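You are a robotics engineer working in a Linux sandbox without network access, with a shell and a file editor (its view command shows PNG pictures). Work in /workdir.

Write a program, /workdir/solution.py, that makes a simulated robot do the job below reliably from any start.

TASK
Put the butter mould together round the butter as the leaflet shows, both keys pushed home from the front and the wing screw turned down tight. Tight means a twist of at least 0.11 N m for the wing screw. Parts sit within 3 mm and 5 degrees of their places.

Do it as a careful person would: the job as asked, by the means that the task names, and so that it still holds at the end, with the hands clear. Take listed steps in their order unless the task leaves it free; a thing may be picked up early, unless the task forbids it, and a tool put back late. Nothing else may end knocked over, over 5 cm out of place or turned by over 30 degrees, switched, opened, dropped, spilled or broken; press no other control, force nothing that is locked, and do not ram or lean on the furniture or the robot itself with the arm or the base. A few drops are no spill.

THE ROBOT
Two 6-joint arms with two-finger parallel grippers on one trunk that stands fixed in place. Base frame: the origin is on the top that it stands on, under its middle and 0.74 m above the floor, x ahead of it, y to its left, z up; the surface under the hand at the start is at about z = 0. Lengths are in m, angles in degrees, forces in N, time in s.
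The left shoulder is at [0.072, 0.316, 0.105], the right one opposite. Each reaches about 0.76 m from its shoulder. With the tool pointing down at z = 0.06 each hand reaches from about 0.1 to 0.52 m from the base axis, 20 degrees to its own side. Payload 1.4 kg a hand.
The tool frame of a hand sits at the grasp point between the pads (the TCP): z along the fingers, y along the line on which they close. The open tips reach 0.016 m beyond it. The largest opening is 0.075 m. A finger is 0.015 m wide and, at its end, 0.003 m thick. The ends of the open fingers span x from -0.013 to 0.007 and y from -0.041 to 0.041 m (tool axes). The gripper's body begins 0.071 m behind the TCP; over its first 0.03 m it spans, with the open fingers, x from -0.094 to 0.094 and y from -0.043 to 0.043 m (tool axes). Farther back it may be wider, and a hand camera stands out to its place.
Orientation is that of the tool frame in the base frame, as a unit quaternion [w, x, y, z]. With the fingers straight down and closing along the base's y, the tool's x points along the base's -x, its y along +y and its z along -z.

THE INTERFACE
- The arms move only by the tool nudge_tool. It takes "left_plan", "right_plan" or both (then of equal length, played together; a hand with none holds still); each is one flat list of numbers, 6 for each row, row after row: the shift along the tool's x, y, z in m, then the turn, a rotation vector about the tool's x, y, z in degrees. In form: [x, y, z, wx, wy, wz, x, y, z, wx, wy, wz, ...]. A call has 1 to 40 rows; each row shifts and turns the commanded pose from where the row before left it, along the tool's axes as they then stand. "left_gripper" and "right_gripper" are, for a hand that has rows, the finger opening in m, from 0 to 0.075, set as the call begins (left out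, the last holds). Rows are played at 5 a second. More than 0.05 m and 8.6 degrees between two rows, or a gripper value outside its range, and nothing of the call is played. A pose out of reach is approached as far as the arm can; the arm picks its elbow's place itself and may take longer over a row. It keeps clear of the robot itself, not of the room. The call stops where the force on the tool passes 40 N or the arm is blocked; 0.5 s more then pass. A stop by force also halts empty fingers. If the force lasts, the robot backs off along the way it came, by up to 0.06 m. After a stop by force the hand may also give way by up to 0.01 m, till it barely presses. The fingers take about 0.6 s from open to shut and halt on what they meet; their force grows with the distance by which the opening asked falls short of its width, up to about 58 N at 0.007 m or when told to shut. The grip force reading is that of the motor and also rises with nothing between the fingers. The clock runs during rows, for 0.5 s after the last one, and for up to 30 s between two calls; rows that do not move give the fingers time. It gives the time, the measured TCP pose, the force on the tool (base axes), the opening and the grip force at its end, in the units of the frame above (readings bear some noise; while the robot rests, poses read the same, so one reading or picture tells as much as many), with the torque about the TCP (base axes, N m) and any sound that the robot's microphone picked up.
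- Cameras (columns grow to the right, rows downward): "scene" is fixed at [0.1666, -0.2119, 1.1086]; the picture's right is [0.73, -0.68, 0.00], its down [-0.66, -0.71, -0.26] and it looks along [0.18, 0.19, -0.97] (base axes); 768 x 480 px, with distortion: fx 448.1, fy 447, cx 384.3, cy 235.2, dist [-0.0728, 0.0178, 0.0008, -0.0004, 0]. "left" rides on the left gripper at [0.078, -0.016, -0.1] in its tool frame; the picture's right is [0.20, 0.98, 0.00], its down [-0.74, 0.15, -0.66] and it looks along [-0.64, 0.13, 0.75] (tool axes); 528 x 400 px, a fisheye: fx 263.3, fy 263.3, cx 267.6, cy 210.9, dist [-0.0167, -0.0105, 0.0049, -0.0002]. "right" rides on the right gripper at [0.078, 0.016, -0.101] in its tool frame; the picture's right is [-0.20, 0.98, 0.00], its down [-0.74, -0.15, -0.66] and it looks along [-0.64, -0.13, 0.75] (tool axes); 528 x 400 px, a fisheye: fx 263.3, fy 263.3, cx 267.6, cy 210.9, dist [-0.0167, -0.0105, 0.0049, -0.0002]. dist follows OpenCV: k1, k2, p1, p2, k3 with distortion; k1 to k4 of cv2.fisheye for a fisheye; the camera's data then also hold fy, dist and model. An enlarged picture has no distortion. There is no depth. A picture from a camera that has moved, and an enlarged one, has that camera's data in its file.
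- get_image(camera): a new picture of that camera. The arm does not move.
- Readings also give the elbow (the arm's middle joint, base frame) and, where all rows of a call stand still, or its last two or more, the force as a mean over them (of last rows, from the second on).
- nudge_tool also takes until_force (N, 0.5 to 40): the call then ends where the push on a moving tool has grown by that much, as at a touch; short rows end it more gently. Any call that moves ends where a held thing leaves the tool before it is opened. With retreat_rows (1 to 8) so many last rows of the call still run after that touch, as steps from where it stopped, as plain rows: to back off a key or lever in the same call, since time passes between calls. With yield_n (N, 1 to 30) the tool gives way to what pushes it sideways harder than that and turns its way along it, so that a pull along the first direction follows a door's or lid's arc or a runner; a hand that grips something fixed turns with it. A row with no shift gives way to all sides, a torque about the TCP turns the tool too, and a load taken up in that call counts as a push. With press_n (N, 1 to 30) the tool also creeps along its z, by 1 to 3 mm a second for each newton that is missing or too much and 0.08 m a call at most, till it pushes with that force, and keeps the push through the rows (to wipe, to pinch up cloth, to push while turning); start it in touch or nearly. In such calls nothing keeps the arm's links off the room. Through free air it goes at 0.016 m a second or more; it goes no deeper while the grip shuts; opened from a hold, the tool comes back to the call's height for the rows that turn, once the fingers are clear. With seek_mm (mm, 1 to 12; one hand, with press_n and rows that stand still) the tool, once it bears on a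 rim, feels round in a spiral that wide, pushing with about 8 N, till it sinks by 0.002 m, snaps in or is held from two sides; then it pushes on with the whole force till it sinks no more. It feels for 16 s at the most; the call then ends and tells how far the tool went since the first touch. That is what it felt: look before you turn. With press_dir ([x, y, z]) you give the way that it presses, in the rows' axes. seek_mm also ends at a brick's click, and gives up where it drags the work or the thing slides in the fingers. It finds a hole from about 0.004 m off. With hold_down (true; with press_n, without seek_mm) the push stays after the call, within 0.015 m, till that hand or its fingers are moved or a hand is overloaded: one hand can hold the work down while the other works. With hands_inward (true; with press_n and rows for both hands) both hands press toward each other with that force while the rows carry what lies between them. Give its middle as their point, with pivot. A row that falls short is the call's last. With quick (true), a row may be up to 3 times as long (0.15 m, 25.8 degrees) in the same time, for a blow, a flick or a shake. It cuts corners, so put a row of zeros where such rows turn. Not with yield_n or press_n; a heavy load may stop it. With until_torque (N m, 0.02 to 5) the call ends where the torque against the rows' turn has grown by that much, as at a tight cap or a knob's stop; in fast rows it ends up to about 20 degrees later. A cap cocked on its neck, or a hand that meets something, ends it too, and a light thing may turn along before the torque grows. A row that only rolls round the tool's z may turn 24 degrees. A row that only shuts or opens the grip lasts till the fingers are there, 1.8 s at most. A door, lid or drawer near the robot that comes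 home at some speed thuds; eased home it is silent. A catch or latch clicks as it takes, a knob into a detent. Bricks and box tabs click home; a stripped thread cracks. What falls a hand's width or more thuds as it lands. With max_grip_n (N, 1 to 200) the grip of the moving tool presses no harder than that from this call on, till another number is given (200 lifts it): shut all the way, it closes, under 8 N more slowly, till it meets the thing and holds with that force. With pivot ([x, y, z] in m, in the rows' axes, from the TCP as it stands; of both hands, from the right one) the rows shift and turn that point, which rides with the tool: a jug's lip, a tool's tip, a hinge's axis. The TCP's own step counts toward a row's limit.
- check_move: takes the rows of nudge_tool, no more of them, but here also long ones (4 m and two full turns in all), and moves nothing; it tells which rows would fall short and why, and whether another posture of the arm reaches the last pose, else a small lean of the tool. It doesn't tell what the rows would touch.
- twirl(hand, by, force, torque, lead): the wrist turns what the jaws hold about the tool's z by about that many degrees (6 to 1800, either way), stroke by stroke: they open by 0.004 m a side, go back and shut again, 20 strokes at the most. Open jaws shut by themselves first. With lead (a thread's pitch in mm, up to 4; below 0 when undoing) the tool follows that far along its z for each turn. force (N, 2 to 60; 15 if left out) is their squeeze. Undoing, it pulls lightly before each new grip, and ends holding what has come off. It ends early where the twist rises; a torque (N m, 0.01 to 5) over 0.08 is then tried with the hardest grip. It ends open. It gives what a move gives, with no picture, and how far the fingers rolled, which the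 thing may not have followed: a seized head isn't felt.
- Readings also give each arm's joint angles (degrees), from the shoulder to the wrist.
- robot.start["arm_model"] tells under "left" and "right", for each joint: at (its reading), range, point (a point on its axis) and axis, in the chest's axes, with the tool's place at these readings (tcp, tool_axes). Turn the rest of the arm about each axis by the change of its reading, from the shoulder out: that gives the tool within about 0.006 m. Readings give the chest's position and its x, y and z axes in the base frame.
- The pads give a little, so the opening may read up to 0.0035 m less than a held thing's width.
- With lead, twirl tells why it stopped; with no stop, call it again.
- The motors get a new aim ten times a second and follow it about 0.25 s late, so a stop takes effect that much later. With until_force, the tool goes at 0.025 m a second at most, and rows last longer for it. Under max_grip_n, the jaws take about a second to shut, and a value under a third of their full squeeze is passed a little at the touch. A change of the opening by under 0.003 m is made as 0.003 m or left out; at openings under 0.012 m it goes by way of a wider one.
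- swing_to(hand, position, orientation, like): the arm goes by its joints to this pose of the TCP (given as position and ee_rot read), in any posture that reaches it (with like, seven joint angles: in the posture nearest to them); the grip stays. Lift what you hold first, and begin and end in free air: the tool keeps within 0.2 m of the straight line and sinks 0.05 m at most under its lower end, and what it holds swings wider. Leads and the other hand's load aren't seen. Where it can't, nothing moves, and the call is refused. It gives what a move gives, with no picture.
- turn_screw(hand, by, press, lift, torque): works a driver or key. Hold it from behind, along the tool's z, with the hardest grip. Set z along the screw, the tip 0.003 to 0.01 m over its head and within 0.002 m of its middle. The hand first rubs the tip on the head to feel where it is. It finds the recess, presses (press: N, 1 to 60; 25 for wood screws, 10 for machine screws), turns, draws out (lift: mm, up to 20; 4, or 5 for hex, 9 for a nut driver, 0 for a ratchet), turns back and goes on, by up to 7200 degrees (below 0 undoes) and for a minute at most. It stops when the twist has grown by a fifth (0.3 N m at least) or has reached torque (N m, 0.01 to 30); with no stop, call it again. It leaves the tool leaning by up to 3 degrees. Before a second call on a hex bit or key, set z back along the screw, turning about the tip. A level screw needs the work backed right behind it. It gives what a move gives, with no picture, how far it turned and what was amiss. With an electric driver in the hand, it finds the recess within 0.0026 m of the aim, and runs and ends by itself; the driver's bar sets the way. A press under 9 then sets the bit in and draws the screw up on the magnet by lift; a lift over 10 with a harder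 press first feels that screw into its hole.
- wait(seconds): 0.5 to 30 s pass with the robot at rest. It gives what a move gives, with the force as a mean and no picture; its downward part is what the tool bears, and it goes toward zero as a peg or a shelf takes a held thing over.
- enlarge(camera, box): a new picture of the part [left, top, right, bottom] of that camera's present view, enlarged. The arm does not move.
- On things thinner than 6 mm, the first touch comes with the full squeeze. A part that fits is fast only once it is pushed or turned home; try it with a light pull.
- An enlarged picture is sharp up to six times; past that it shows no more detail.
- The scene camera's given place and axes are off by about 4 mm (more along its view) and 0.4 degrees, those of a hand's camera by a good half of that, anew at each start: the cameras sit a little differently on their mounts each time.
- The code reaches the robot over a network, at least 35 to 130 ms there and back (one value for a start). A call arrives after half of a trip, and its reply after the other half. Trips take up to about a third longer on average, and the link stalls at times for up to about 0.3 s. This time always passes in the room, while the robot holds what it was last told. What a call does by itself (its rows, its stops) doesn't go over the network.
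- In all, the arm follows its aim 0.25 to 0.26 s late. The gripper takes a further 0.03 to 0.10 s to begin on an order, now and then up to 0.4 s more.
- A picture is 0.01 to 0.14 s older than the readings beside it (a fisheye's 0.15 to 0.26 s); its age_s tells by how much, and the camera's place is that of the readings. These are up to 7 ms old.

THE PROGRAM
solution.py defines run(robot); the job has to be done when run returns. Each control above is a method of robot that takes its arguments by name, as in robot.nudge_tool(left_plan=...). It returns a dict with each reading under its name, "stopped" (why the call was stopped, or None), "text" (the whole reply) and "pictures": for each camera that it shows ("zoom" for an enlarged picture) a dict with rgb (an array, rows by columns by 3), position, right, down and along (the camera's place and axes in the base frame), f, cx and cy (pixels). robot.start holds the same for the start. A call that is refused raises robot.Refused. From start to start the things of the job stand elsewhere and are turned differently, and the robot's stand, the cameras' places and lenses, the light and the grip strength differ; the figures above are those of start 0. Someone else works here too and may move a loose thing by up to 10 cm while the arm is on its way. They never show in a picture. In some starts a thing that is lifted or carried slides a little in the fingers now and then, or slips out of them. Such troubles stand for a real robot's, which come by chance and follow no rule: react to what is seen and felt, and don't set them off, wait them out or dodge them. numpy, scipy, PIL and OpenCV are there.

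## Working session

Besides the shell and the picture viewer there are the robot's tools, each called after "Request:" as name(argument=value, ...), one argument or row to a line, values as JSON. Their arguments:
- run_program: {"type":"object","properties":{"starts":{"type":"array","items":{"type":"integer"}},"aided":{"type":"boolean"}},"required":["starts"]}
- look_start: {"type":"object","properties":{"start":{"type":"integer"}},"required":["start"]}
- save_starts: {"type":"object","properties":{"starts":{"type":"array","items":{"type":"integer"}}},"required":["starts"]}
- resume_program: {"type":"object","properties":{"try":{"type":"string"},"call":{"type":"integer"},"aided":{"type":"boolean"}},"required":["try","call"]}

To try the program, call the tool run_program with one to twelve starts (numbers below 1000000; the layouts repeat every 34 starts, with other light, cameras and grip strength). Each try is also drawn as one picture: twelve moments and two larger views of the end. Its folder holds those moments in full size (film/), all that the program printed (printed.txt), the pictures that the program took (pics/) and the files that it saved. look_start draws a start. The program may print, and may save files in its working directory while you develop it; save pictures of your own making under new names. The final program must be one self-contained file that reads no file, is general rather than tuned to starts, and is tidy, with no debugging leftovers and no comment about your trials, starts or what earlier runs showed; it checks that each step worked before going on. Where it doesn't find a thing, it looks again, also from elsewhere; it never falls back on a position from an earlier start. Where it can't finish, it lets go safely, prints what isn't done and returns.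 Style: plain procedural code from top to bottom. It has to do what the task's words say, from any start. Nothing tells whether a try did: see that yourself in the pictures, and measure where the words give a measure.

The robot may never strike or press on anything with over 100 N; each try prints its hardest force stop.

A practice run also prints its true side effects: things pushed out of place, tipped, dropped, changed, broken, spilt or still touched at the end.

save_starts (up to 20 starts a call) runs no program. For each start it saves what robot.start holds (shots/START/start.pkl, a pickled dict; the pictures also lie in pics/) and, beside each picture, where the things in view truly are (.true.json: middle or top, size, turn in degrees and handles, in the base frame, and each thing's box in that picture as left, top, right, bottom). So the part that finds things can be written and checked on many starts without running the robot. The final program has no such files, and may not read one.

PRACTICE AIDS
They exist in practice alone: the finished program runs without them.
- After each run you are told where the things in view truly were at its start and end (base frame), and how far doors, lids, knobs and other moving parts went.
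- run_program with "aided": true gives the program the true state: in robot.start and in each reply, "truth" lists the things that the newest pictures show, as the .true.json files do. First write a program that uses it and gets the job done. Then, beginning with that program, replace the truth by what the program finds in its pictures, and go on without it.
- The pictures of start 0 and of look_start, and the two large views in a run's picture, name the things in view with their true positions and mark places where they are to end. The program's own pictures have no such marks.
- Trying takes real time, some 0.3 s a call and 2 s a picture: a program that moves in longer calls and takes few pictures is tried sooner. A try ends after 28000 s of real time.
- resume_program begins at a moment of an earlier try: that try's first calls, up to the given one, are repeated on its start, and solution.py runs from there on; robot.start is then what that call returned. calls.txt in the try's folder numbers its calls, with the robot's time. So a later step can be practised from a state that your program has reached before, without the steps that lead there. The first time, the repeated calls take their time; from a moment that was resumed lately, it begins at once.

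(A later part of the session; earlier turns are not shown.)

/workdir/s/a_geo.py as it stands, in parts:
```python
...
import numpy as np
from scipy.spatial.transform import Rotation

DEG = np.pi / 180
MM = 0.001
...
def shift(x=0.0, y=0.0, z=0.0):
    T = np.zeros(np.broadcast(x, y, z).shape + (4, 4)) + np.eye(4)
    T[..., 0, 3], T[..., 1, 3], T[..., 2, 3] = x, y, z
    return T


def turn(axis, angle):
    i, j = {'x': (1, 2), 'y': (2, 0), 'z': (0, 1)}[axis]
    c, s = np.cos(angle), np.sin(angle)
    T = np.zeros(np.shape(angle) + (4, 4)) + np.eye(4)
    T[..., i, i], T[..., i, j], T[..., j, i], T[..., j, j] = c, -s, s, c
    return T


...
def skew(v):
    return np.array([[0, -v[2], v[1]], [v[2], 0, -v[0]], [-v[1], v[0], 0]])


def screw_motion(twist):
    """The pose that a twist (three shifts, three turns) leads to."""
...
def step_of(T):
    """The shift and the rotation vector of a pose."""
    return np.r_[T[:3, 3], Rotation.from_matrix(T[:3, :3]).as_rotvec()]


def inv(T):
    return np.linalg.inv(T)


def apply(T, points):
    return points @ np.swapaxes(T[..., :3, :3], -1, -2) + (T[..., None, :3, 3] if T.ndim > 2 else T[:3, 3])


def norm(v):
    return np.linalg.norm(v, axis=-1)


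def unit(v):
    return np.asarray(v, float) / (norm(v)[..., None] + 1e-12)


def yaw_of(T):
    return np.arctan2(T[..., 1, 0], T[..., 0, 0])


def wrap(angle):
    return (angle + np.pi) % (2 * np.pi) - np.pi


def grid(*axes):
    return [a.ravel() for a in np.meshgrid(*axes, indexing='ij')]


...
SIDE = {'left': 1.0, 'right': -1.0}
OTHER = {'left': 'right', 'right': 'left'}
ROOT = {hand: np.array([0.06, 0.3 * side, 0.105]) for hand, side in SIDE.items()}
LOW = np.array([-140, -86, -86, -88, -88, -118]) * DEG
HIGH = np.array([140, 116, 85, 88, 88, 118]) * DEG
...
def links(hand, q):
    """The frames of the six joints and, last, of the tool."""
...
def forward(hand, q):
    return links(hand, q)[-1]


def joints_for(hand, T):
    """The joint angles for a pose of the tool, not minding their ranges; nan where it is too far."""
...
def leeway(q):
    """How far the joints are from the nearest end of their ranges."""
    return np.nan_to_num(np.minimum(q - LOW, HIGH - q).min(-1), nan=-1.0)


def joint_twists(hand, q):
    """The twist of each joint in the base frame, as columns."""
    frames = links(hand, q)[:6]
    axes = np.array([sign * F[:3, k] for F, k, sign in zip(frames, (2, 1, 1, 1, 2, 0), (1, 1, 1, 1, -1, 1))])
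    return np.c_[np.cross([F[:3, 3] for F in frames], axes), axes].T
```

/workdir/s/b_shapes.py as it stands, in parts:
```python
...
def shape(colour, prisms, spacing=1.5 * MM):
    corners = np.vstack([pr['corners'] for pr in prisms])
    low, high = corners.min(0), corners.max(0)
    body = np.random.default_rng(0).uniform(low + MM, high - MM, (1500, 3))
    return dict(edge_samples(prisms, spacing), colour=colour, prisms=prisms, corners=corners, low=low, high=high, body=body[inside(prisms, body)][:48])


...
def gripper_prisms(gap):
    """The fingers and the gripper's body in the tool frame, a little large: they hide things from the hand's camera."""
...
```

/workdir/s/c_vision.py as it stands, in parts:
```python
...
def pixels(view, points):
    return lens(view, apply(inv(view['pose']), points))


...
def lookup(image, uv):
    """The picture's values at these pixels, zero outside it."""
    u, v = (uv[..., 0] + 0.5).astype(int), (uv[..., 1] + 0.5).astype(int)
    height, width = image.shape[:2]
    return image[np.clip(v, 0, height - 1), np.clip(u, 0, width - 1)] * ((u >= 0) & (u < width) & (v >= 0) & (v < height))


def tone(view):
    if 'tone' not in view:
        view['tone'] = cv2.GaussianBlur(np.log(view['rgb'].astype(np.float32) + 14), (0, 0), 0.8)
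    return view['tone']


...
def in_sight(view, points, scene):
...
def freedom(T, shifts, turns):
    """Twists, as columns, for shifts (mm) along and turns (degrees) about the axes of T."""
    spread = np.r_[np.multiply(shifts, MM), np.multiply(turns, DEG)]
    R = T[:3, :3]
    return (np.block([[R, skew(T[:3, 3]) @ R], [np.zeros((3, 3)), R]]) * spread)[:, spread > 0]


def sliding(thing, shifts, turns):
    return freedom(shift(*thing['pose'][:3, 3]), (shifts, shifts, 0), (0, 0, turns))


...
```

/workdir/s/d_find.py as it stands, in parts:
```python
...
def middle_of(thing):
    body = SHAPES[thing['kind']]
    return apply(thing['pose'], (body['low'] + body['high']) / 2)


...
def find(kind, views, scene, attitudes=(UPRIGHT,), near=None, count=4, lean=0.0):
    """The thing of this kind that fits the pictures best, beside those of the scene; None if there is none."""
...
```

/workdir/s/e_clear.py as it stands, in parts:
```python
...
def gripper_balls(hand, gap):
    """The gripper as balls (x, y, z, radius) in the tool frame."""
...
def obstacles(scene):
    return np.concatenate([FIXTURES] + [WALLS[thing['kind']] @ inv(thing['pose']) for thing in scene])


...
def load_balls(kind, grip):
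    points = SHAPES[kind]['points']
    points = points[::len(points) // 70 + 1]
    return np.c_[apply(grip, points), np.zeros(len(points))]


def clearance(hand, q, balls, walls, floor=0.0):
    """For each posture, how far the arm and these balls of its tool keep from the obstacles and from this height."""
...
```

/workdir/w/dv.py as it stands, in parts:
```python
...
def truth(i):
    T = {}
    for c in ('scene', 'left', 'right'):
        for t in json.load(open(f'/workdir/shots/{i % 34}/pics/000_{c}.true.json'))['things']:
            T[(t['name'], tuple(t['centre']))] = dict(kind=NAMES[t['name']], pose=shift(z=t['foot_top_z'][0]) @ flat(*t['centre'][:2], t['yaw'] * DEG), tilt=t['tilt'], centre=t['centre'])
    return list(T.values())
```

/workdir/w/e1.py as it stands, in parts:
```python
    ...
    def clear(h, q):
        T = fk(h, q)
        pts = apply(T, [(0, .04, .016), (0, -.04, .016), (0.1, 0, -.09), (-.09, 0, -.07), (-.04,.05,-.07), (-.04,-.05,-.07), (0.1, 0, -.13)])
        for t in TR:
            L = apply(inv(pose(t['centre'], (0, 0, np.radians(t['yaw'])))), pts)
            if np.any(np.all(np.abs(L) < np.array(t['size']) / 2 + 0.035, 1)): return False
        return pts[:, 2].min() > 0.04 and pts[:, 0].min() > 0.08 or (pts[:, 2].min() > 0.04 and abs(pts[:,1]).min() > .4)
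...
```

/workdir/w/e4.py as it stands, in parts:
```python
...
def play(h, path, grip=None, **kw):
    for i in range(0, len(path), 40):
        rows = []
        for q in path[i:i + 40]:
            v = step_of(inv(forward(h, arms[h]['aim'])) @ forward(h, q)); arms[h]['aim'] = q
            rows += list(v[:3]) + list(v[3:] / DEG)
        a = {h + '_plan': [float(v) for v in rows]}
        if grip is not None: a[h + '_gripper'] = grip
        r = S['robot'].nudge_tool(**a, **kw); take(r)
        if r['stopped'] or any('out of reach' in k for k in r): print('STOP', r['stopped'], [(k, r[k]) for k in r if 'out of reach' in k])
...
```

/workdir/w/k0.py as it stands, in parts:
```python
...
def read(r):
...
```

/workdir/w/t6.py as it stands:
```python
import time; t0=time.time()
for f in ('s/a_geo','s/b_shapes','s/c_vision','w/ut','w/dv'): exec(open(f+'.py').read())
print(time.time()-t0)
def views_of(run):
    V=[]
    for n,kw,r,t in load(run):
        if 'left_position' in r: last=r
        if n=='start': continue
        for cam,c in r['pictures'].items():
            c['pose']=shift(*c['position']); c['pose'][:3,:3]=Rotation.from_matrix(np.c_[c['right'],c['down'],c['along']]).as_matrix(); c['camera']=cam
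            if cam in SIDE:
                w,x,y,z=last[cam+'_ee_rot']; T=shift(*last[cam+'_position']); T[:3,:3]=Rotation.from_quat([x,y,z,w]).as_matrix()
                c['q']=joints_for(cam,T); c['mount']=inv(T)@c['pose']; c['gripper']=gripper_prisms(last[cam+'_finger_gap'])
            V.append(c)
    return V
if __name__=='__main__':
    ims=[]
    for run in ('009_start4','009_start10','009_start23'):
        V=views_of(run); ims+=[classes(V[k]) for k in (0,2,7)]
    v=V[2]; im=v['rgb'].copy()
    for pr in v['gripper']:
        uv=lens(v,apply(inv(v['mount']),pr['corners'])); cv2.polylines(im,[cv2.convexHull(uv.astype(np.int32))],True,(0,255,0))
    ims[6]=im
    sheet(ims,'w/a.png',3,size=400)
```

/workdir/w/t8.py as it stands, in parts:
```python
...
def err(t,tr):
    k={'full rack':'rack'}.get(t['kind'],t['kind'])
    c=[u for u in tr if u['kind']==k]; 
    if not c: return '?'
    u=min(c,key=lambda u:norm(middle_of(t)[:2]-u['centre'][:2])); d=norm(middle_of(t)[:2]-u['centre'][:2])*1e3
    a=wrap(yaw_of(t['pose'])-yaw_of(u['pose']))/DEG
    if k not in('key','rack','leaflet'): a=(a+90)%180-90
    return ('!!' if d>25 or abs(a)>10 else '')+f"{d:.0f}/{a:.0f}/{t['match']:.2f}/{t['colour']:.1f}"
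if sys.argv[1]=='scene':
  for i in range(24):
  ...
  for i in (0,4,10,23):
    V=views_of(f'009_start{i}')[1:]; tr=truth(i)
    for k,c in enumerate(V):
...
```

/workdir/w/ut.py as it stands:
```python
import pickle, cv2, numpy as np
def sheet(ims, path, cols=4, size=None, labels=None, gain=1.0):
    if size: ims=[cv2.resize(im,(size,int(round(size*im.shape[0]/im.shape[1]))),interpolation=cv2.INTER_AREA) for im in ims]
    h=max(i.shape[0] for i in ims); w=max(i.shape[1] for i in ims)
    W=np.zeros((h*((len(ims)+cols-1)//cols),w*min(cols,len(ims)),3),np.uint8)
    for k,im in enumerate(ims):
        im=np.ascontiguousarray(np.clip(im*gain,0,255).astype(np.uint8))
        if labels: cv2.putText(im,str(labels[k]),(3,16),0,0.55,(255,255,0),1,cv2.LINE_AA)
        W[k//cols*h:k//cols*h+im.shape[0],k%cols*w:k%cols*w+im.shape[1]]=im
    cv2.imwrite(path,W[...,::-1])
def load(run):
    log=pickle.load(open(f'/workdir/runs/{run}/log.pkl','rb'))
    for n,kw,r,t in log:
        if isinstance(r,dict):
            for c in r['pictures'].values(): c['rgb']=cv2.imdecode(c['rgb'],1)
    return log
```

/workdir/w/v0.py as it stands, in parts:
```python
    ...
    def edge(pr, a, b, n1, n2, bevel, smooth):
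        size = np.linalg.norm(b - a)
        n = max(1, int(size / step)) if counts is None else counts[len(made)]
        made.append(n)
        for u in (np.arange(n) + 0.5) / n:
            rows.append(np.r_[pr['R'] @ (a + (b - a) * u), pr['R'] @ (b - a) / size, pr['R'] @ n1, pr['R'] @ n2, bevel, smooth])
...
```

```bash
cd /workdir && cat > s/f_arm.py <<'EOF'


# ---------------------------------------------------------------- moving an arm

ROBOT = {}
ARMS = {hand: dict(offset=np.zeros(6), sag=np.zeros(6), pull=np.zeros(6), load=None) for hand in SIDE}
THINGS = []
FRICTION = np.array([0.25, 0.7, 0.6, 0.6, 0.45, 0.45]) * DEG
PARKED = np.array([50, -35, 10, 80, 0, 0]) * DEG


class Trouble(Exception):
    """A step did not go as meant; the caller looks again and tries anew."""


def own_side(hand, q):
    return q * (SIDE[hand], 1, 1, 1, SIDE[hand], SIDE[hand])


def tool_as_read(reply, hand):
    w, x, y, z = reply[hand + '_ee_rot']
    T = shift(*reply[hand + '_position'])
    T[:3, :3] = Rotation.from_quat([x, y, z, w]).as_matrix()
    return T


def camera_as_read(picture):
    T = shift(*picture['position'])
    T[:3, :3] = Rotation.from_matrix(np.c_[picture['right'], picture['down'], picture['along']]).as_matrix()
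    return T


def take_readings(reply):
    for hand, arm in ARMS.items():
        arm.update(q=joints_for(hand, tool_as_read(reply, hand)) + arm['offset'], gap=reply[hand + '_finger_gap'])
    return reply


def begin(robot):
    ROBOT['robot'] = robot
    take_readings(robot.start)
    for hand, arm in ARMS.items():
        T = tool_as_read(robot.start, hand)
        mount = inv(T) @ camera_as_read(robot.start['pictures'][hand])
        arm.update(command=T, aim=arm['q'], given_mount=mount, mount=mount)


def tool(hand):
    return forward(hand, ARMS[hand]['q'])


def room(hand, q):
    """How far a posture is from the ends of the joints' ranges, which hold for the angles as read."""
    return leeway(q - ARMS[hand]['offset'])


def regain(hand):
    """After a stop the commanded pose is unknown: sets it to where the arm is."""
    arm = ARMS[hand]
    T = forward(hand, np.clip(arm['q'] - arm['offset'], LOW + 0.3 * DEG, HIGH - 0.3 * DEG))
    x, y, z, w = Rotation.from_matrix(T[:3, :3]).as_quat()
    try:
        take_readings(ROBOT['robot'].swing_to(hand=hand, position=T[:3, 3].tolist(), orientation=[float(w), float(x), float(y), float(z)]))
    except ROBOT['robot'].Refused:
        pass
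    arm.update(command=T, aim=joints_for(hand, T) + arm['offset'], sag=np.zeros(6), pull=np.zeros(6))


def play(hand, path, opening=None, **options):
    """Sends the arm through these postures, a row each, leading every joint by its friction."""
    arm, rows = ARMS[hand], []
    for q in path:
        arm['pull'] = np.clip(arm['pull'] + (q - arm['aim']) / (0.1 * DEG), -1, 1)
        T = forward(hand, np.clip(q - arm['offset'] + arm['sag'] + arm['pull'] * FRICTION, LOW + 0.3 * DEG, HIGH - 0.3 * DEG))
        step = step_of(inv(arm['command']) @ T)
        for left in range(int(max(norm(step[:3]) / 0.049, norm(step[3:]) / (8.5 * DEG))) + 1, 0, -1):
            step = step_of(inv(arm['command']) @ T) / left
            arm['command'] = arm['command'] @ shift(*step[:3]) @ screw_motion(np.r_[0, 0, 0, step[3:]])
            rows.append(np.r_[step[:3], step[3:] / DEG])
        arm['aim'] = q
    if opening is not None:
        options[hand + '_gripper'] = float(opening)
    for first in range(0, len(rows), 40):
        reply = take_readings(ROBOT['robot'].nudge_tool(**{hand + '_plan': np.ravel(rows[first:first + 40]).tolist()}, **options))
        fault = reply['stopped'] or next((key for key in reply if 'out of reach' in key), None)
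        if fault:
            regain(hand)
            raise Trouble(f'the {hand} arm stopped: {fault}')
    return reply


def paced(hand, postures, speed=0.2):
    """Rows along the joint path through these postures, at about this speed of the tool (m/s)."""
    dense = np.vstack([np.linspace(a, b, 20, endpoint=False) for a, b in zip(postures, postures[1:])] + [postures[-1]])
    T = forward(hand, dense)
    steps = inv(T[:-1]) @ T[1:]
    length = np.r_[0, np.cumsum(np.maximum(norm(steps[:, :3, 3]), 0.33 * Rotation.from_matrix(steps[:, :3, :3]).magnitude()) + 1e-9)]
    at = np.linspace(0, length[-1], int(length[-1] / (0.2 * speed)) + 2)[1:]
    return list(np.array([np.interp(at, length, joint) for joint in dense.T]).T)


def upright_enough(hand, T):
    """The postures for these poses, with the tool leaning outward where the wrist cannot bend far enough."""
    for _ in range(6):
        q = joints_for(hand, T)
        excess = np.nan_to_num(np.maximum(q[..., 3] - ARMS[hand]['offset'][3] - HIGH[3] + 2.5 * DEG, 0))
        about = shift(T[..., 0, 3], T[..., 1, 3], T[..., 2, 3]) @ turn('z', np.nan_to_num(q[..., 0]))
        T = about @ turn('y', -0.8 * excess) @ inv(about) @ T
    return joints_for(hand, T)


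def straight(hand, T, shifts, count=6):
    """The postures on the straight way from a pose of the tool to the same pose shifted."""
    return upright_enough(hand, shift(*np.outer(shifts, np.linspace(0, 1, count))) @ T)


def easing(hand, q, away):
    """The last rows into a posture: every joint comes the same way each time, so it stops alike each time."""
    T = forward(hand, q)
    twists = joint_twists(hand, q)
    sideways = np.sign((twists[:3] - skew(T[:3, 3]) @ twists[3:]).T @ away + 1e-3)
    rates = (upright_enough(hand, shift(*unit(away) * 0.004) @ T) - upright_enough(hand, T)) / DEG
    back = np.where(np.abs(np.nan_to_num(rates)) > 0.15, np.sign(rates), sideways) * (0.6, 0.6, 1, 1, 0.7, 0.7)
    return [q + back * share * DEG for share in (1, 1, 0.65, 0.35, 0.15, 0.05, 0)]


def arrive(hand, q, away, way=(), opening=None):
    """Goes along the way and eases into the posture; what the joints then fall short is made up next time."""
    last = easing(hand, q, np.array(away, float))
    play(hand, paced(hand, [ARMS[hand]['aim'], *way, last[0]]) + last[1:], opening)
    ARMS[hand]['sag'] = np.clip(ARMS[hand]['sag'] + 0.8 * (q - ARMS[hand]['q']), -2 * DEG, 2 * DEG)


def set_fingers(hand, opening, force=200):
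    play(hand, [ARMS[hand]['aim']], opening, max_grip_n=force)


def balls_of(hand, gap=None):
    arm = ARMS[hand]
    balls = gripper_balls(hand, arm['gap'] if gap is None else gap)
    return np.vstack([balls, load_balls(arm['load']['kind'], arm['grip'])]) if arm['load'] else balls


def standing(*but):
    """The things that are in no hand, without these."""
    skipped = [id(thing) for thing in but] + [id(arm['load']) for arm in ARMS.values()]
    return [thing for thing in THINGS if id(thing) not in skipped]


def route(hand, goal, gap=None):
    """Postures between the present one and the goal that keep the arm and its load clear."""
    start, balls, walls, rng = ARMS[hand]['aim'], balls_of(hand, gap), obstacles(standing()), np.random.default_rng(1)
    ends = np.array([start, goal])
    at_ends, places = clearance(hand, ends, balls, walls), forward(hand, ends)[:, :3, 3]
    lifts = np.array([0, -0.6, -1, 0.3, 0, 0]) * rng.uniform(0, 40 * DEG, (240, 2, 1))
    scatter = rng.normal(size=(240, 2, 6)) * np.linspace(0, 25 * DEG, 240)[:, None, None] * (0.6, 0.8, 0.8, 1, 1, 1)
    vias = np.clip(ends + lifts + scatter, LOW + 6 * DEG, HIGH - 4 * DEG)
    ways = [ends] + sorted((np.vstack([start, via, goal]) for via in vias), key=lambda way: np.abs(np.diff(way, axis=0)).max(1).sum())
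    for margin in (0.03, 0.012):
        for way in ways:
            q = np.array(paced(hand, way, 0.07))
            frames = links(hand, q)
            need = np.minimum(margin, (at_ends - 2 * MM + 6 * margin * norm(frames[6][:, None, :3, 3] - places)).min(1))
            if norm(frames[4][:, :2, 3] - ROOT[hand][:2]).min() > 0.07 and all(np.all(clearance(hand, q[k::3], balls, walls) > need[k::3]) for k in range(min(3, len(q)))):
                return list(way[1:-1])
    raise Trouble(f'no clear way for the {hand} arm')


def travel(hand, q, away=None, opening=None):
    """Takes the arm to a posture by a clear way; with away, it eases in from that side."""
    way = route(hand, q, None if opening is None else max(opening, ARMS[hand]['gap']))
    ARMS[hand]['sag'] = np.zeros(6)
    if away is None:
        play(hand, paced(hand, [ARMS[hand]['aim'], *way, q]), opening)
    else:
        arrive(hand, q, away, way, opening)


def park(hand):
    if np.abs(ARMS[hand]['aim'] - own_side(hand, PARKED)).max() > 10 * DEG:
        travel(hand, own_side(hand, PARKED))
EOF
cat > s/g_survey.py <<'EOF'


# ---------------------------------------------------------------- surveying the table, and learning how far the readings are off

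SURVEY = np.array([(20, -20, 5, 80, -20, 95), (-25, -20, -5, 84, 0, 0), (-5, 5, -10, 75, 30, -90), (20, -10, -5, 82, 5, -105)]) * DEG
OFFSET_SPREAD = np.array([2, 1, 1, 1.5, 3.5, 3.5]) * DEG
LYING_SCREW = turn('x', 105 * DEG)


def picture(hand):
    arm = ARMS[hand]
    view = dict(ROBOT['robot'].get_image(camera=hand)['pictures'][hand])
    arm['q'] = joints_for(hand, camera_as_read(view) @ inv(arm['given_mount'])) + arm['offset']
    return dict(view, hand=hand, read=arm['q'] - arm['offset'], mount=arm['mount'], pose=tool(hand) @ arm['mount'], gripper=gripper_prisms(arm['gap']))


def enlarged(view, points):
    """A sharper picture of the part of this one that holds these points."""
    uv = np.clip(pixels(view, points), 30, np.array(view['rgb'].shape[1::-1]) - 30)
    box = np.r_[uv.min(0) - 25, uv.max(0) + 25].astype(int).tolist()
    zoom = ROBOT['robot'].enlarge(camera=view['hand'], box=box)['pictures']['zoom']
    turned = camera_as_read(view)[:3, :3].T @ camera_as_read(zoom)[:3, :3]
    return dict(zoom, whole=view, **{key: view[key] for key in ('hand', 'read', 'mount', 'pose', 'gripper')})


def wobble(view, size=1.0):
    """How far a hand's camera may be from where the corrected readings put it."""
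    return freedom(view['pose'] @ shift(z=-0.05), [1.5 * size] * 3, [0.5 * size] * 3)


def survey_pictures(hands):
    views = []
    for hand in hands:
        park(OTHER[hand])
        for q in own_side(hand, SURVEY):
            travel(hand, q, opening=None if ARMS[hand]['load'] else 0.075)
            views.append(picture(hand))
    return views


def set_offsets(views, offsets):
    for hand, arm in ARMS.items():
        change = offsets[hand] - arm['offset']
        arm.update(offset=offsets[hand], q=arm['q'] + change, aim=arm['aim'] + change)
    for view in views:
        view.update(mount=ARMS[view['hand']]['mount'], pose=forward(view['hand'], view['read'] + offsets[view['hand']]) @ ARMS[view['hand']]['mount'])


def rough_offsets(views):
    """The joints' offsets that make the sightings of the larger things agree from picture to picture."""
    kinds, sightings = ('base', 'full rack', 'bar', 'butter', 'pattern', 'press'), []
    for view in views:
        scene = []
        for k, kind in enumerate(kinds):
            thing = find(kind, [view], scene, count=3, lean=3.0)
            if thing and thing['match'] > 0.72 and thing['colour'] > 0.45:
                scene.append(thing)
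                sightings.append((view, k, apply(inv(view['pose']), middle_of(thing)), middle_of(thing)))
    heights = [SHAPES[kind]['high'][2] / 2 for kind in kinds]
    places = [np.median([at[:2] for _, j, _, at in sightings if j == k] or [(0.3, 0)], 0) for k in range(len(kinds))]

    def misses(x):
        offsets, out = dict(zip(SIDE, x[:12].reshape(2, 6) * OFFSET_SPREAD)), [0.7 * x[:12], 0.1 * x[12:]]
        for view, k, seen, _ in sightings:
            eye = forward(view['hand'], view['read'] + offsets[view['hand']]) @ view['mount']
            expected = apply(inv(eye), np.r_[places[k] + 0.01 * x[12 + 2 * k:14 + 2 * k], heights[k]])
            out += [(unit(expected) - unit(seen)) / (0.8 * DEG), [np.log(norm(expected) / norm(seen)) / 0.04]]
        return np.concatenate(out)

    x = least_squares(misses, np.zeros(12 + 2 * len(kinds)), loss='soft_l1', max_nfev=25).x
    return dict(zip(SIDE, x[:12].reshape(2, 6) * OFFSET_SPREAD))


def adjust(views, scene):
    """Fits the joints' offsets and the things' places to all the pictures at once."""
    joints = [[(view, joint_twists(hand, view['read'] + ARMS[hand]['offset']) * OFFSET_SPREAD / 2.5) for view in views if view['hand'] == hand] for hand in SIDE]
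    doubts = joints + [[(view, wobble(view))] for view in views] + [[(thing, sliding(thing, 10, 4))] for thing in scene]
    x = fit(views, [thing for thing in scene if thing['kind'] != 'leaflet'], scene, doubts, tolerances=(5, 3, 1.5, 0.8))
    fitted = [view['pose'] for view in views]
    set_offsets(views, {hand: ARMS[hand]['offset'] + change * OFFSET_SPREAD / 2.5 for hand, change in zip(SIDE, x)})
    for view, pose in zip(views, fitted):
        view['pose'] = pose


def lettering(views, base):
    """How much darker the base's top is where FRONT should stand than at the opposite edge."""
    x, y = grid(np.linspace(-44, 44, 45), np.linspace(-65, -57, 5))
    points, middle, contrast = np.c_[x, y, np.full(len(x), 31.9)] * MM, np.abs(x) < 21, []
    for side in (1, -1):
        at = apply(base['pose'], points * (side, side, 1))
        seen = [lookup(tone(view)[..., 1], pixels(view, at)) for view in views if in_sight(view, at + (0, 0, MM), standing()).mean() > 0.95]
        contrast.append(np.mean([light[~middle].mean() - light[middle].mean() for light in seen]) if seen else 0.04)
    return contrast[0] - contrast[1]


def survey(views):
    """Finds every thing in the survey's pictures."""
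    set_offsets(views, rough_offsets(views))
    scene = []
    for kinds in (('base', 'full rack', 'bar', 'butter', 'pattern', 'press'), ('slab', 'leaflet', 'key', 'key')):
        for kind in kinds:
            thing = find(kind, views, scene, [shift()])
            if thing and thing['match'] > 0.5:
                scene.append(thing)
        if 'base' in kinds:
            adjust(views, scene)
    return scene
EOF
sed -i 's/^from scipy.spatial.transform import Rotation/from scipy.optimize import least_squares\nfrom scipy.sparse import coo_matrix\nfrom scipy.sparse.csgraph import dijkstra\nfrom scipy.spatial.transform import Rotation/' s/a_geo.py
cat > w/t11.py <<'EOF'
import time,sys,glob
for f in sorted(glob.glob('s/[a-g]_*.py'))+['w/ut.py','w/dv.py']: exec(open(f).read())
np.set_printoptions(precision=2, suppress=True, linewidth=200)
src=open('w/t8.py').read(); exec(src[src.index('def err'):src.index('if sys.argv')])
class Rep:
    Refused=KeyError
    def __init__(s,log): s.log=log; s.start=log[0][2]
for i in (0,4,10,23):
    log=load(f'009_start{i}'); R=Rep(log); THINGS.clear()
    for a in ARMS.values(): a['offset']=np.zeros(6)
    begin(R); V=[]
    for n,kw,r,t in log[1:]:
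        if n=='nudge_tool': take_readings(r)
        elif kw['camera']!='scene': R.get_image=lambda camera:r; V.append(picture(kw['camera']))
    t0=time.time(); o=rough_offsets(V); print(i,'rough',o['left']/DEG,o['right']/DEG,time.time()-t0); t0=time.time()
    scene=survey(V); THINGS[:]=scene; tr=truth(i)
    print('  ',ARMS['left']['offset']/DEG,ARMS['right']['offset']/DEG,time.time()-t0)
    print('  ',' | '.join(t['kind'][:4]+' '+err(t,tr) for t in scene))
    print('   front',lettering(V,scene[0]),wrap(yaw_of(scene[0]['pose'])-yaw_of([u for u in tr if u['kind']=='base'][0]['pose']))/DEG)
EOF
python w/t11.py
```

```text
0 rough [-0.11 -0.84 -0.38  3.12 -3.54  4.51] [ 0.65 -0.11  0.24  0.88 -0.56  2.42] 3.2087979316711426
   [-0.4  -0.78  0.03  1.74 -3.47  4.53] [ 0.52 -0.11  0.18  0.43 -0.55  3.04] 6.010348796844482
   base 12/1/0.83/3.6 | full 14/0/0.79/2.8 | bar 12/1/0.80/2.7 | butt 8/0/0.79/2.4 | patt 9/1/0.88/3.3 | pres 6/0/0.85/4.3 | slab 10/-0/0.91/2.6 | key 8/-0/0.82/2.5 | key 6/-0/0.77/2.0
   front -0.15907907 -179.15056023117435
4 rough [ 0.03 -0.08  0.12  1.56 -1.71  1.11] [ 0.16 -1.2  -0.25  1.62  0.8   1.77] 3.2266945838928223
   [-1.34 -0.26  0.31  1.01 -2.6   0.75] [ 0.64 -1.04 -0.16  1.23  0.97  2.01] 6.420938491821289
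   base 3/0/0.81/3.7 | full 3/-1/0.82/3.4 | bar 4/0/0.85/3.3 | butt 2/-0/0.62/2.9 | patt 5/0/0.87/4.2 | pres 3/-0/0.73/2.2 | slab !!288/-80/0.70/1.8 | key 4/-1/0.82/2.6 | key 3/-1/0.84/1.1
   front -0.15078259 -179.56134117613922
10 rough [ 1.31 -0.31  0.1   2.37 -0.01 -0.22] [ 1.46  0.09  0.05 -1.13  0.98  1.57] 3.2315542697906494
   [ 0.56 -0.74 -0.43  2.44 -0.85 -1.08] [ 1.73 -0.04  0.16 -1.67  1.21  1.72] 7.586060285568237
   base 4/1/0.79/3.7 | full 10/1/0.82/3.8 | bar 10/1/0.85/2.9 | butt 8/2/0.67/3.9 | patt 6/0/0.82/2.7 | pres 9/1/0.78/5.2 | slab !!263/85/0.61/1.5 | key !!468/-113/0.65/4.1 | key !!474/147/0.67/3.0
   front 0.19261964 1.1395656649321715
23 rough [-0.06 -0.01  0.12  0.75 -0.1  -1.82] [ 0.01 -0.29 -0.09 -0.27 -0.39  1.87] 3.597041368484497
   [ 0.23  0.07  0.02  0.51 -0.04 -2.68] [ 0.63 -0.49 -0.01 -1.06 -0.09  2.02] 6.698769807815552
   base 5/1/0.84/3.5 | full 4/1/0.82/4.5 | bar 4/0/0.88/2.9 | butt 7/1/0.65/1.9 | pres 8/0/0.78/3.5 | slab !!395/-82/0.70/1.4 | key 6/1/0.78/1.7 | key 7/-1/0.79/1.0
   front -0.17120068 -179.03945914688038
```

```bash
cd /workdir; ls; ls s w runs; wc -l s/*.py
```

```text
pics
runs
s
shots
solution.py
start0
w
runs:
001_start0
004_start0
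005_start0
006_start0
007_start0
008_start0
009_start0
009_start10
009_start23
009_start4
010_start18
010_start22

s:
a_geo.py
b_shapes.py
c_vision.py
d_find.py
e_clear.py
f_arm.py
g_survey.py
z_log.py

w:
a.png
b.png
bundle.pkl
bundle.py
bundle2.pkl
dims.py
dv.py
e1.py
e2.py
e3.py
e4.py
e5.py
init005.pkl
k0.py
kin0.py
lay.py
t.py
t1.py
t10.py
t11.py
t2.py
t3.py
t4.py
t5.py
t6.py
t7.py
t8.py
t9.py
ut.py
v0.py
v1.py
z2.png
z3.png
z4.png
z5.png
  129 s/a_geo.py
  142 s/b_shapes.py
  210 s/c_vision.py
   96 s/d_find.py
  100 s/e_clear.py
  181 s/f_arm.py
  107 s/g_survey.py
   30 s/z_log.py
  995 total
```

```bash
cd /workdir; cat s/a_geo.py s/b_shapes.py
```

```text
import cv2
import numpy as np
from scipy.optimize import least_squares
from scipy.sparse import coo_matrix
from scipy.sparse.csgraph import dijkstra
from scipy.spatial.transform import Rotation

DEG = np.pi / 180
MM = 0.001


# ---------------------------------------------------------------- poses (4 x 4 matrices, or stacks of them)

def shift(x=0.0, y=0.0, z=0.0):
    T = np.zeros(np.broadcast(x, y, z).shape + (4, 4)) + np.eye(4)
    T[..., 0, 3], T[..., 1, 3], T[..., 2, 3] = x, y, z
    return T


def turn(axis, angle):
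    i, j = {'x': (1, 2), 'y': (2, 0), 'z': (0, 1)}[axis]
    c, s = np.cos(angle), np.sin(angle)
    T = np.zeros(np.shape(angle) + (4, 4)) + np.eye(4)
    T[..., i, i], T[..., i, j], T[..., j, i], T[..., j, j] = c, -s, s, c
    return T


def flat(x, y, yaw):
    return shift(x, y) @ turn('z', yaw)


def skew(v):
    return np.array([[0, -v[2], v[1]], [v[2], 0, -v[0]], [-v[1], v[0], 0]])


def screw_motion(twist):
    """The pose that a twist (three shifts, three turns) leads to."""
    angle, W = max(norm(twist[3:]), 1e-6), skew(twist[3:])
    a, b, c = np.sin(angle) / angle, (1 - np.cos(angle)) / angle**2, (angle - np.sin(angle)) / angle**3
    T = shift(*(np.eye(3) + b * W + c * W @ W) @ twist[:3])
    T[:3, :3] += a * W + b * W @ W
    return T


def step_of(T):
    """The shift and the rotation vector of a pose."""
    return np.r_[T[:3, 3], Rotation.from_matrix(T[:3, :3]).as_rotvec()]


def inv(T):
    return np.linalg.inv(T)


def apply(T, points):
    return points @ np.swapaxes(T[..., :3, :3], -1, -2) + (T[..., None, :3, 3] if T.ndim > 2 else T[:3, 3])


def norm(v):
    return np.linalg.norm(v, axis=-1)


def unit(v):
    return np.asarray(v, float) / (norm(v)[..., None] + 1e-12)


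def yaw_of(T):
    return np.arctan2(T[..., 1, 0], T[..., 0, 0])


def wrap(angle):
    return (angle + np.pi) % (2 * np.pi) - np.pi


def grid(*axes):
    return [a.ravel() for a in np.meshgrid(*axes, indexing='ij')]


# ---------------------------------------------------------------- the arms' kinematics

SIDE = {'left': 1.0, 'right': -1.0}
OTHER = {'left': 'right', 'right': 'left'}
ROOT = {hand: np.array([0.06, 0.3 * side, 0.105]) for hand, side in SIDE.items()}
LOW = np.array([-140, -86, -86, -88, -88, -118]) * DEG
HIGH = np.array([140, 116, 85, 88, 88, 118]) * DEG
FLANGE = shift(0.1663, 0, -0.044) @ turn('y', np.pi / 2)


def links(hand, q):
    """The frames of the six joints and, last, of the tool."""
    q = np.moveaxis(q, -1, 0)
    frames = [shift(*ROOT[hand]) @ turn('z', q[0])]
    for step, axis, angle in (((0.02, 0, 0), 'y', q[1]), ((0, 0, 0.264), 'y', q[2]), ((0.245, 0, 0.06), 'y', q[3]),
                              ((0.074, 0, 0), 'z', -q[4]), ((0, 0, 0), 'x', q[5])):
        frames.append(frames[-1] @ shift(*step) @ turn(axis, angle))
    return frames + [frames[-1] @ FLANGE]


def forward(hand, q):
    return links(hand, q)[-1]


def joints_for(hand, T):
    """The joint angles for a pose of the tool, not minding their ranges; nan where it is too far."""
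    x, y, z = T[..., :3, 0], T[..., :3, 1], T[..., :3, 2]
    wrist = T[..., :3, 3] - 0.1663 * z - 0.044 * x - ROOT[hand]
    q1 = np.arctan2(wrist[..., 1], wrist[..., 0])
    c, s = np.cos(q1), np.sin(q1)
    pitch = np.arctan2(-z[..., 2], z[..., 0] * c + z[..., 1] * s)
    q5 = np.arcsin(np.clip(z[..., 0] * s - z[..., 1] * c, -1, 1))
    up = np.stack([c * np.sin(pitch), s * np.sin(pitch), np.cos(pitch)], -1)
    q6 = np.arctan2((y * up).sum(-1), -(x * up).sum(-1))
    out, high = norm(wrist[..., :2]) - 0.02 - 0.074 * np.cos(pitch), wrist[..., 2] + 0.074 * np.sin(pitch)
    a, b, d = 0.264, np.hypot(0.245, 0.06), np.hypot(out, high)
    d = np.where((d > 0.1) & (d < a + b - 0.004), d, np.nan)
    q2 = np.arctan2(out, high) - np.arccos((a * a + d * d - b * b) / (2 * a * d))
    q3 = np.arccos((d * d - a * a - b * b) / (2 * a * b)) - np.arctan2(0.245, 0.06)
    return np.stack([q1, q2, q3, pitch - q2 - q3, q5, q6], -1)


def leeway(q):
    """How far the joints are from the nearest end of their ranges."""
    return np.nan_to_num(np.minimum(q - LOW, HIGH - q).min(-1), nan=-1.0)


def joint_twists(hand, q):
    """The twist of each joint in the base frame, as columns."""
    frames = links(hand, q)[:6]
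    axes = np.array([sign * F[:3, k] for F, k, sign in zip(frames, (2, 1, 1, 1, 2, 0), (1, 1, 1, 1, -1, 1))])
    return np.c_[np.cross([F[:3, 3] for F in frames], axes), axes].T


# ---------------------------------------------------------------- the things' shapes, made of prisms (sizes in mm)

PRISM_AXES = {'z': np.eye(3), 'y': np.array([[1, 0, 0], [0, 0, -1], [0, 1, 0.0]]), 'x': np.array([[0, 0, 1], [1, 0, 0], [0, 1, 0.0]])}


def rect(width, height, radius=0.0, at=(0, 0)):
    points = []
    for quarter, (i, j) in enumerate(((1, 1), (-1, 1), (-1, -1), (1, -1))):
        for a in (quarter + (np.linspace(0, 1, 5) if radius else np.zeros(1))) * np.pi / 2:
            points.append((i * (width / 2 - radius) + radius * np.cos(a), j * (height / 2 - radius) + radius * np.sin(a)))
    return np.add(points, at)


def disc(radius, at=(0, 0), corners=24):
    a = np.arange(corners) * 2 * np.pi / corners
    return radius * np.c_[np.cos(a), np.sin(a)] + at


def mirrored(half):
    return np.vstack([half, np.array(half)[::-1] * (-1, 1)])


def prism(outline, low, high, axis='z', holes=(), bevel=0.0):
    loops = [np.array(outline) * MM] + [np.array(hole)[::-1] * MM for hole in holes]
    a, R = np.vstack(loops), PRISM_AXES[axis]
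    corners = np.vstack([np.c_[loops[0], np.full(len(loops[0]), z * MM)] for z in (low, high)]) @ R.T
    return dict(R=R, loops=loops, a=a, b=np.vstack([np.roll(loop, -1, 0) for loop in loops]), bevel=bevel * MM,
                low=np.append(a.min(0), low * MM), high=np.append(a.max(0), high * MM), corners=corners)


def in_outline(pr, xy):
    a, b, y = pr['a'], pr['b'], xy[:, 1:2]
    crossing = a[:, 0] + (y - a[:, 1]) * (b[:, 0] - a[:, 0]) / (b[:, 1] - a[:, 1] + 1e-15)
    return (((a[:, 1] > y) != (b[:, 1] > y)) & (xy[:, :1] < crossing)).sum(1) % 2 == 1


def inside(prisms, points):
    hit = np.zeros(len(points), bool)
    for pr in prisms:
        local = points @ pr['R']
        i = np.flatnonzero(np.all((local > pr['low']) & (local < pr['high']), 1) & ~hit)
        hit[i] = in_outline(pr, local[i, :2])
    return hit


def hidden(prisms, points, eye):
    """Whether the prisms block the sight from each point to the eye."""
    hit = np.zeros(len(points), bool)
    for pr in prisms:
        local, ray = points @ pr['R'], (eye - points) @ pr['R'] + 1e-12
        t0, t1 = (pr['low'] - local) / ray, (pr['high'] - local) / ray
        near, far = np.maximum(np.minimum(t0, t1).max(1), 0), np.minimum(np.maximum(t0, t1).min(1), 1)
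        i = np.flatnonzero((near < far) & ~hit)
        if len(i):
            p, v = local[i, :2] + ray[i, :2] * near[i, None], ray[i, :2] * (far - near)[i, None]
            e, w = pr['b'] - pr['a'], pr['a'] - p[:, None]
            det = v[:, :1] * e[:, 1] - v[:, 1:] * e[:, 0] + 1e-18
            s, u = (w[..., 0] * e[:, 1] - w[..., 1] * e[:, 0]) / det, (w[..., 0] * v[:, 1:] - w[..., 1] * v[:, :1]) / det
            hit[i] = ((s > 0) & (s < 1) & (u >= 0) & (u <= 1)).any(1) | in_outline(pr, p + v / 2)
    return hit


def edge_samples(prisms, spacing):
    """Points along the body's edges, with their direction and the normals of the two faces that meet there."""
    rows, up = [], np.array([0, 0, 1.0])
    for pr in prisms:
        low, high = up * pr['low'][2], up * pr['high'][2]
        for k, loop in enumerate(pr['loops']):
            corners = np.c_[loop, np.zeros(len(loop))]
            normals = unit(np.cross(np.roll(corners, -1, 0) - corners, up))
            bevel = 0 if k else pr['bevel']
            for a, b, n, before in zip(corners, np.roll(corners, -1, 0), normals, np.roll(normals, 1, 0)):
                for p, q, n1, n2, r in ((a + low, b + low, n, -up, bevel), (a + high, b + high, n, up, bevel),
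                                        (a + low, a + high, before, n, bevel * (np.cross(before, n)[2] > 0))):
                    count = max(1, int(norm(q - p) / spacing))
                    along = p + (q - p) * (np.arange(count)[:, None] + 0.5) / count
                    rest = np.r_[pr['R'] @ unit(q - p), pr['R'] @ n1, pr['R'] @ n2, r, n1 @ n2 > 0.86]
                    rows.append(np.c_[along @ pr['R'].T, np.tile(rest, (count, 1))])
    E = np.vstack(rows)
    round_edge = [E[:, 6:9] * np.cos(a) + np.cross(E[:, 3:6], E[:, 6:9]) * np.sin(a) for a in (np.arange(16) + 0.5) * np.pi / 8]
    solid = np.array([inside(prisms, E[:, :3] + 0.3 * MM * r) for r in round_edge])
    filled, outward = solid.sum(0), unit(-sum(r * s[:, None] for r, s in zip(round_edge, solid)))
    keep = (filled < 15) & ((filled != 8) | (E[:, 13] > 0))
    E, filled = E[keep], filled[keep]
    return dict(points=E[:, :3], along=E[:, 3:6], n1=E[:, 6:9], n2=E[:, 9:12], bevel=E[:, 12] * (filled <= 8), smooth=E[:, 13] > 0, outward=outward[keep])


def shape(colour, prisms, spacing=1.5 * MM):
    corners = np.vstack([pr['corners'] for pr in prisms])
    low, high = corners.min(0), corners.max(0)
    body = np.random.default_rng(0).uniform(low + MM, high - MM, (1500, 3))
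    return dict(edge_samples(prisms, spacing), colour=colour, prisms=prisms, corners=corners, low=low, high=high, body=body[inside(prisms, body)][:48])


def base_prisms():
    grooves = [rect(151.3, 11.16, at=(0, y)) for y in (-32.03, 32.03)]
    prisms = [prism(rect(250, 140, 8.3), 0, 23.3, bevel=3.3), prism(rect(250, 140, 8.3), 23.3, 31.9, holes=grooves)]
    for side in (-1, 1):
        tenon = mirrored([(10, 115.9), (10, 153.1), (7.8, 156.5)]) + (100 * side, 0)
        prisms += [prism(rect(23.9, 31.7, at=(100 * side, 0)), 31.9, 115.9, bevel=0.7),
                   prism(tenon, -6.95, 6.95, 'y', [rect(8.4, 11.5, at=(100 * side, 137.65))], 0.7),
                   prism(disc(3.9, (30 * side, 0), 16), 31.9, 37.5), prism(disc(2.4, (30 * side, 0), 16), 37.5, 39.4)]
    return prisms


def board_prism(kind, y=0.0, z=0.0):
    half = {'side': [(75, 0), (75, 64), (62.6, 64), (60.8, 60.8), (60.8, 35.5), (49.3, 35.5), (49.3, 60.8), (47.5, 64)],
            'end': [(24.6, 0), (26.4, 3.2), (26.4, 28.75), (37.7, 28.75), (37.7, 3.2), (39.5, 0), (52, 0), (52, 56)]}[kind]
    return prism(mirrored(half) + (0, z), -5 - y, 5 - y, 'y', bevel=0.55)


RACK_SLOTS = (('end', -81.4, 107.2), ('end', -41.4, 107.2), ('side', -1.3, 153.4), ('side', 38.7, 153.4))
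RACK = [prism(rect(180, 207, 6.1), 0, 5, bevel=1.5),
        prism(rect(180, 207, 6.1), 5, 18.9, holes=[rect(length, 12.65, at=(0, y)) for _, y, length in RACK_SLOTS], bevel=0.2)]
SHAPES = {
    'base': shape('wood', base_prisms()),
    'bar': shape('wood', [prism(rect(248, 54, 6.5), 0, 16, holes=[rect(21.25, 15.17, at=(x, 0)) for x in (-100, 100)] + [disc(8.6)], bevel=0.5)]),
    'side': shape('wood', [board_prism('side')]),
    'end': shape('wood', [board_prism('end')]),
    'key': shape('walnut', [prism(rect(14, 20, at=(0, -16.5)), 0, 18, bevel=2.4), prism(mirrored([(3.45, -6.5), (3.45, 18.5), (1.85, 26.5)]), 0, 9, bevel=0.5)], MM),
    'press': shape('wood', [prism(rect(98, 52), 0, 10.1, bevel=1), prism(disc(12.9), 10.1, 34, bevel=1)]),
    'pattern': shape('walnut', [prism(rect(98, 52), 0, 12, bevel=1)]),
    'butter': shape('butter', [prism(rect(95, 50), 0, 32, bevel=3.6)]),
    'screw': shape('walnut', [prism(rect(50, 24, 7.2, (0, 42)), -7, 7, 'y', bevel=1.6), prism(disc(13), 21.7, 30), prism(disc(7.6), 0, 21.7)], MM),
    'slab': shape('white', [prism(rect(130, 80), 0, 5, bevel=1)]),
    'rack': shape('wood', RACK),
    'full rack': shape('wood', RACK + [board_prism(kind, y, 5) for kind, y, _ in RACK_SLOTS]),
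    'leaflet': shape('white', [prism([(-96.5, 0), (-85, 0), (53, 263), (50, 265)], -210, 210, 'x')], 5 * MM),
}


def gripper_prisms(gap):
    """The fingers and the gripper's body in the tool frame, a little large: they hide things from the hand's camera."""
    half = gap / MM / 2 - 1
    prisms = [prism(rect(104, 24, at=(-43, -78)), -46, 46, 'y')]
    for side in (-1, 1):
        wedge = np.array([(half, 18), (half, -70), (half + 27, -70), (half + 27, -48), (half + 9, 0), (half + 6, 18)]) * (side, 1)
        prisms += [prism(wedge[::side], -5, 9, 'x'),
                   prism([(7, 18), (-5, 18), (-16, 2), (-52, -35), (-96, -51), (-96, -70), (16, -70), (16, -50)], *sorted((side * half, side * (half + 7))), 'y')]
    return prisms
```

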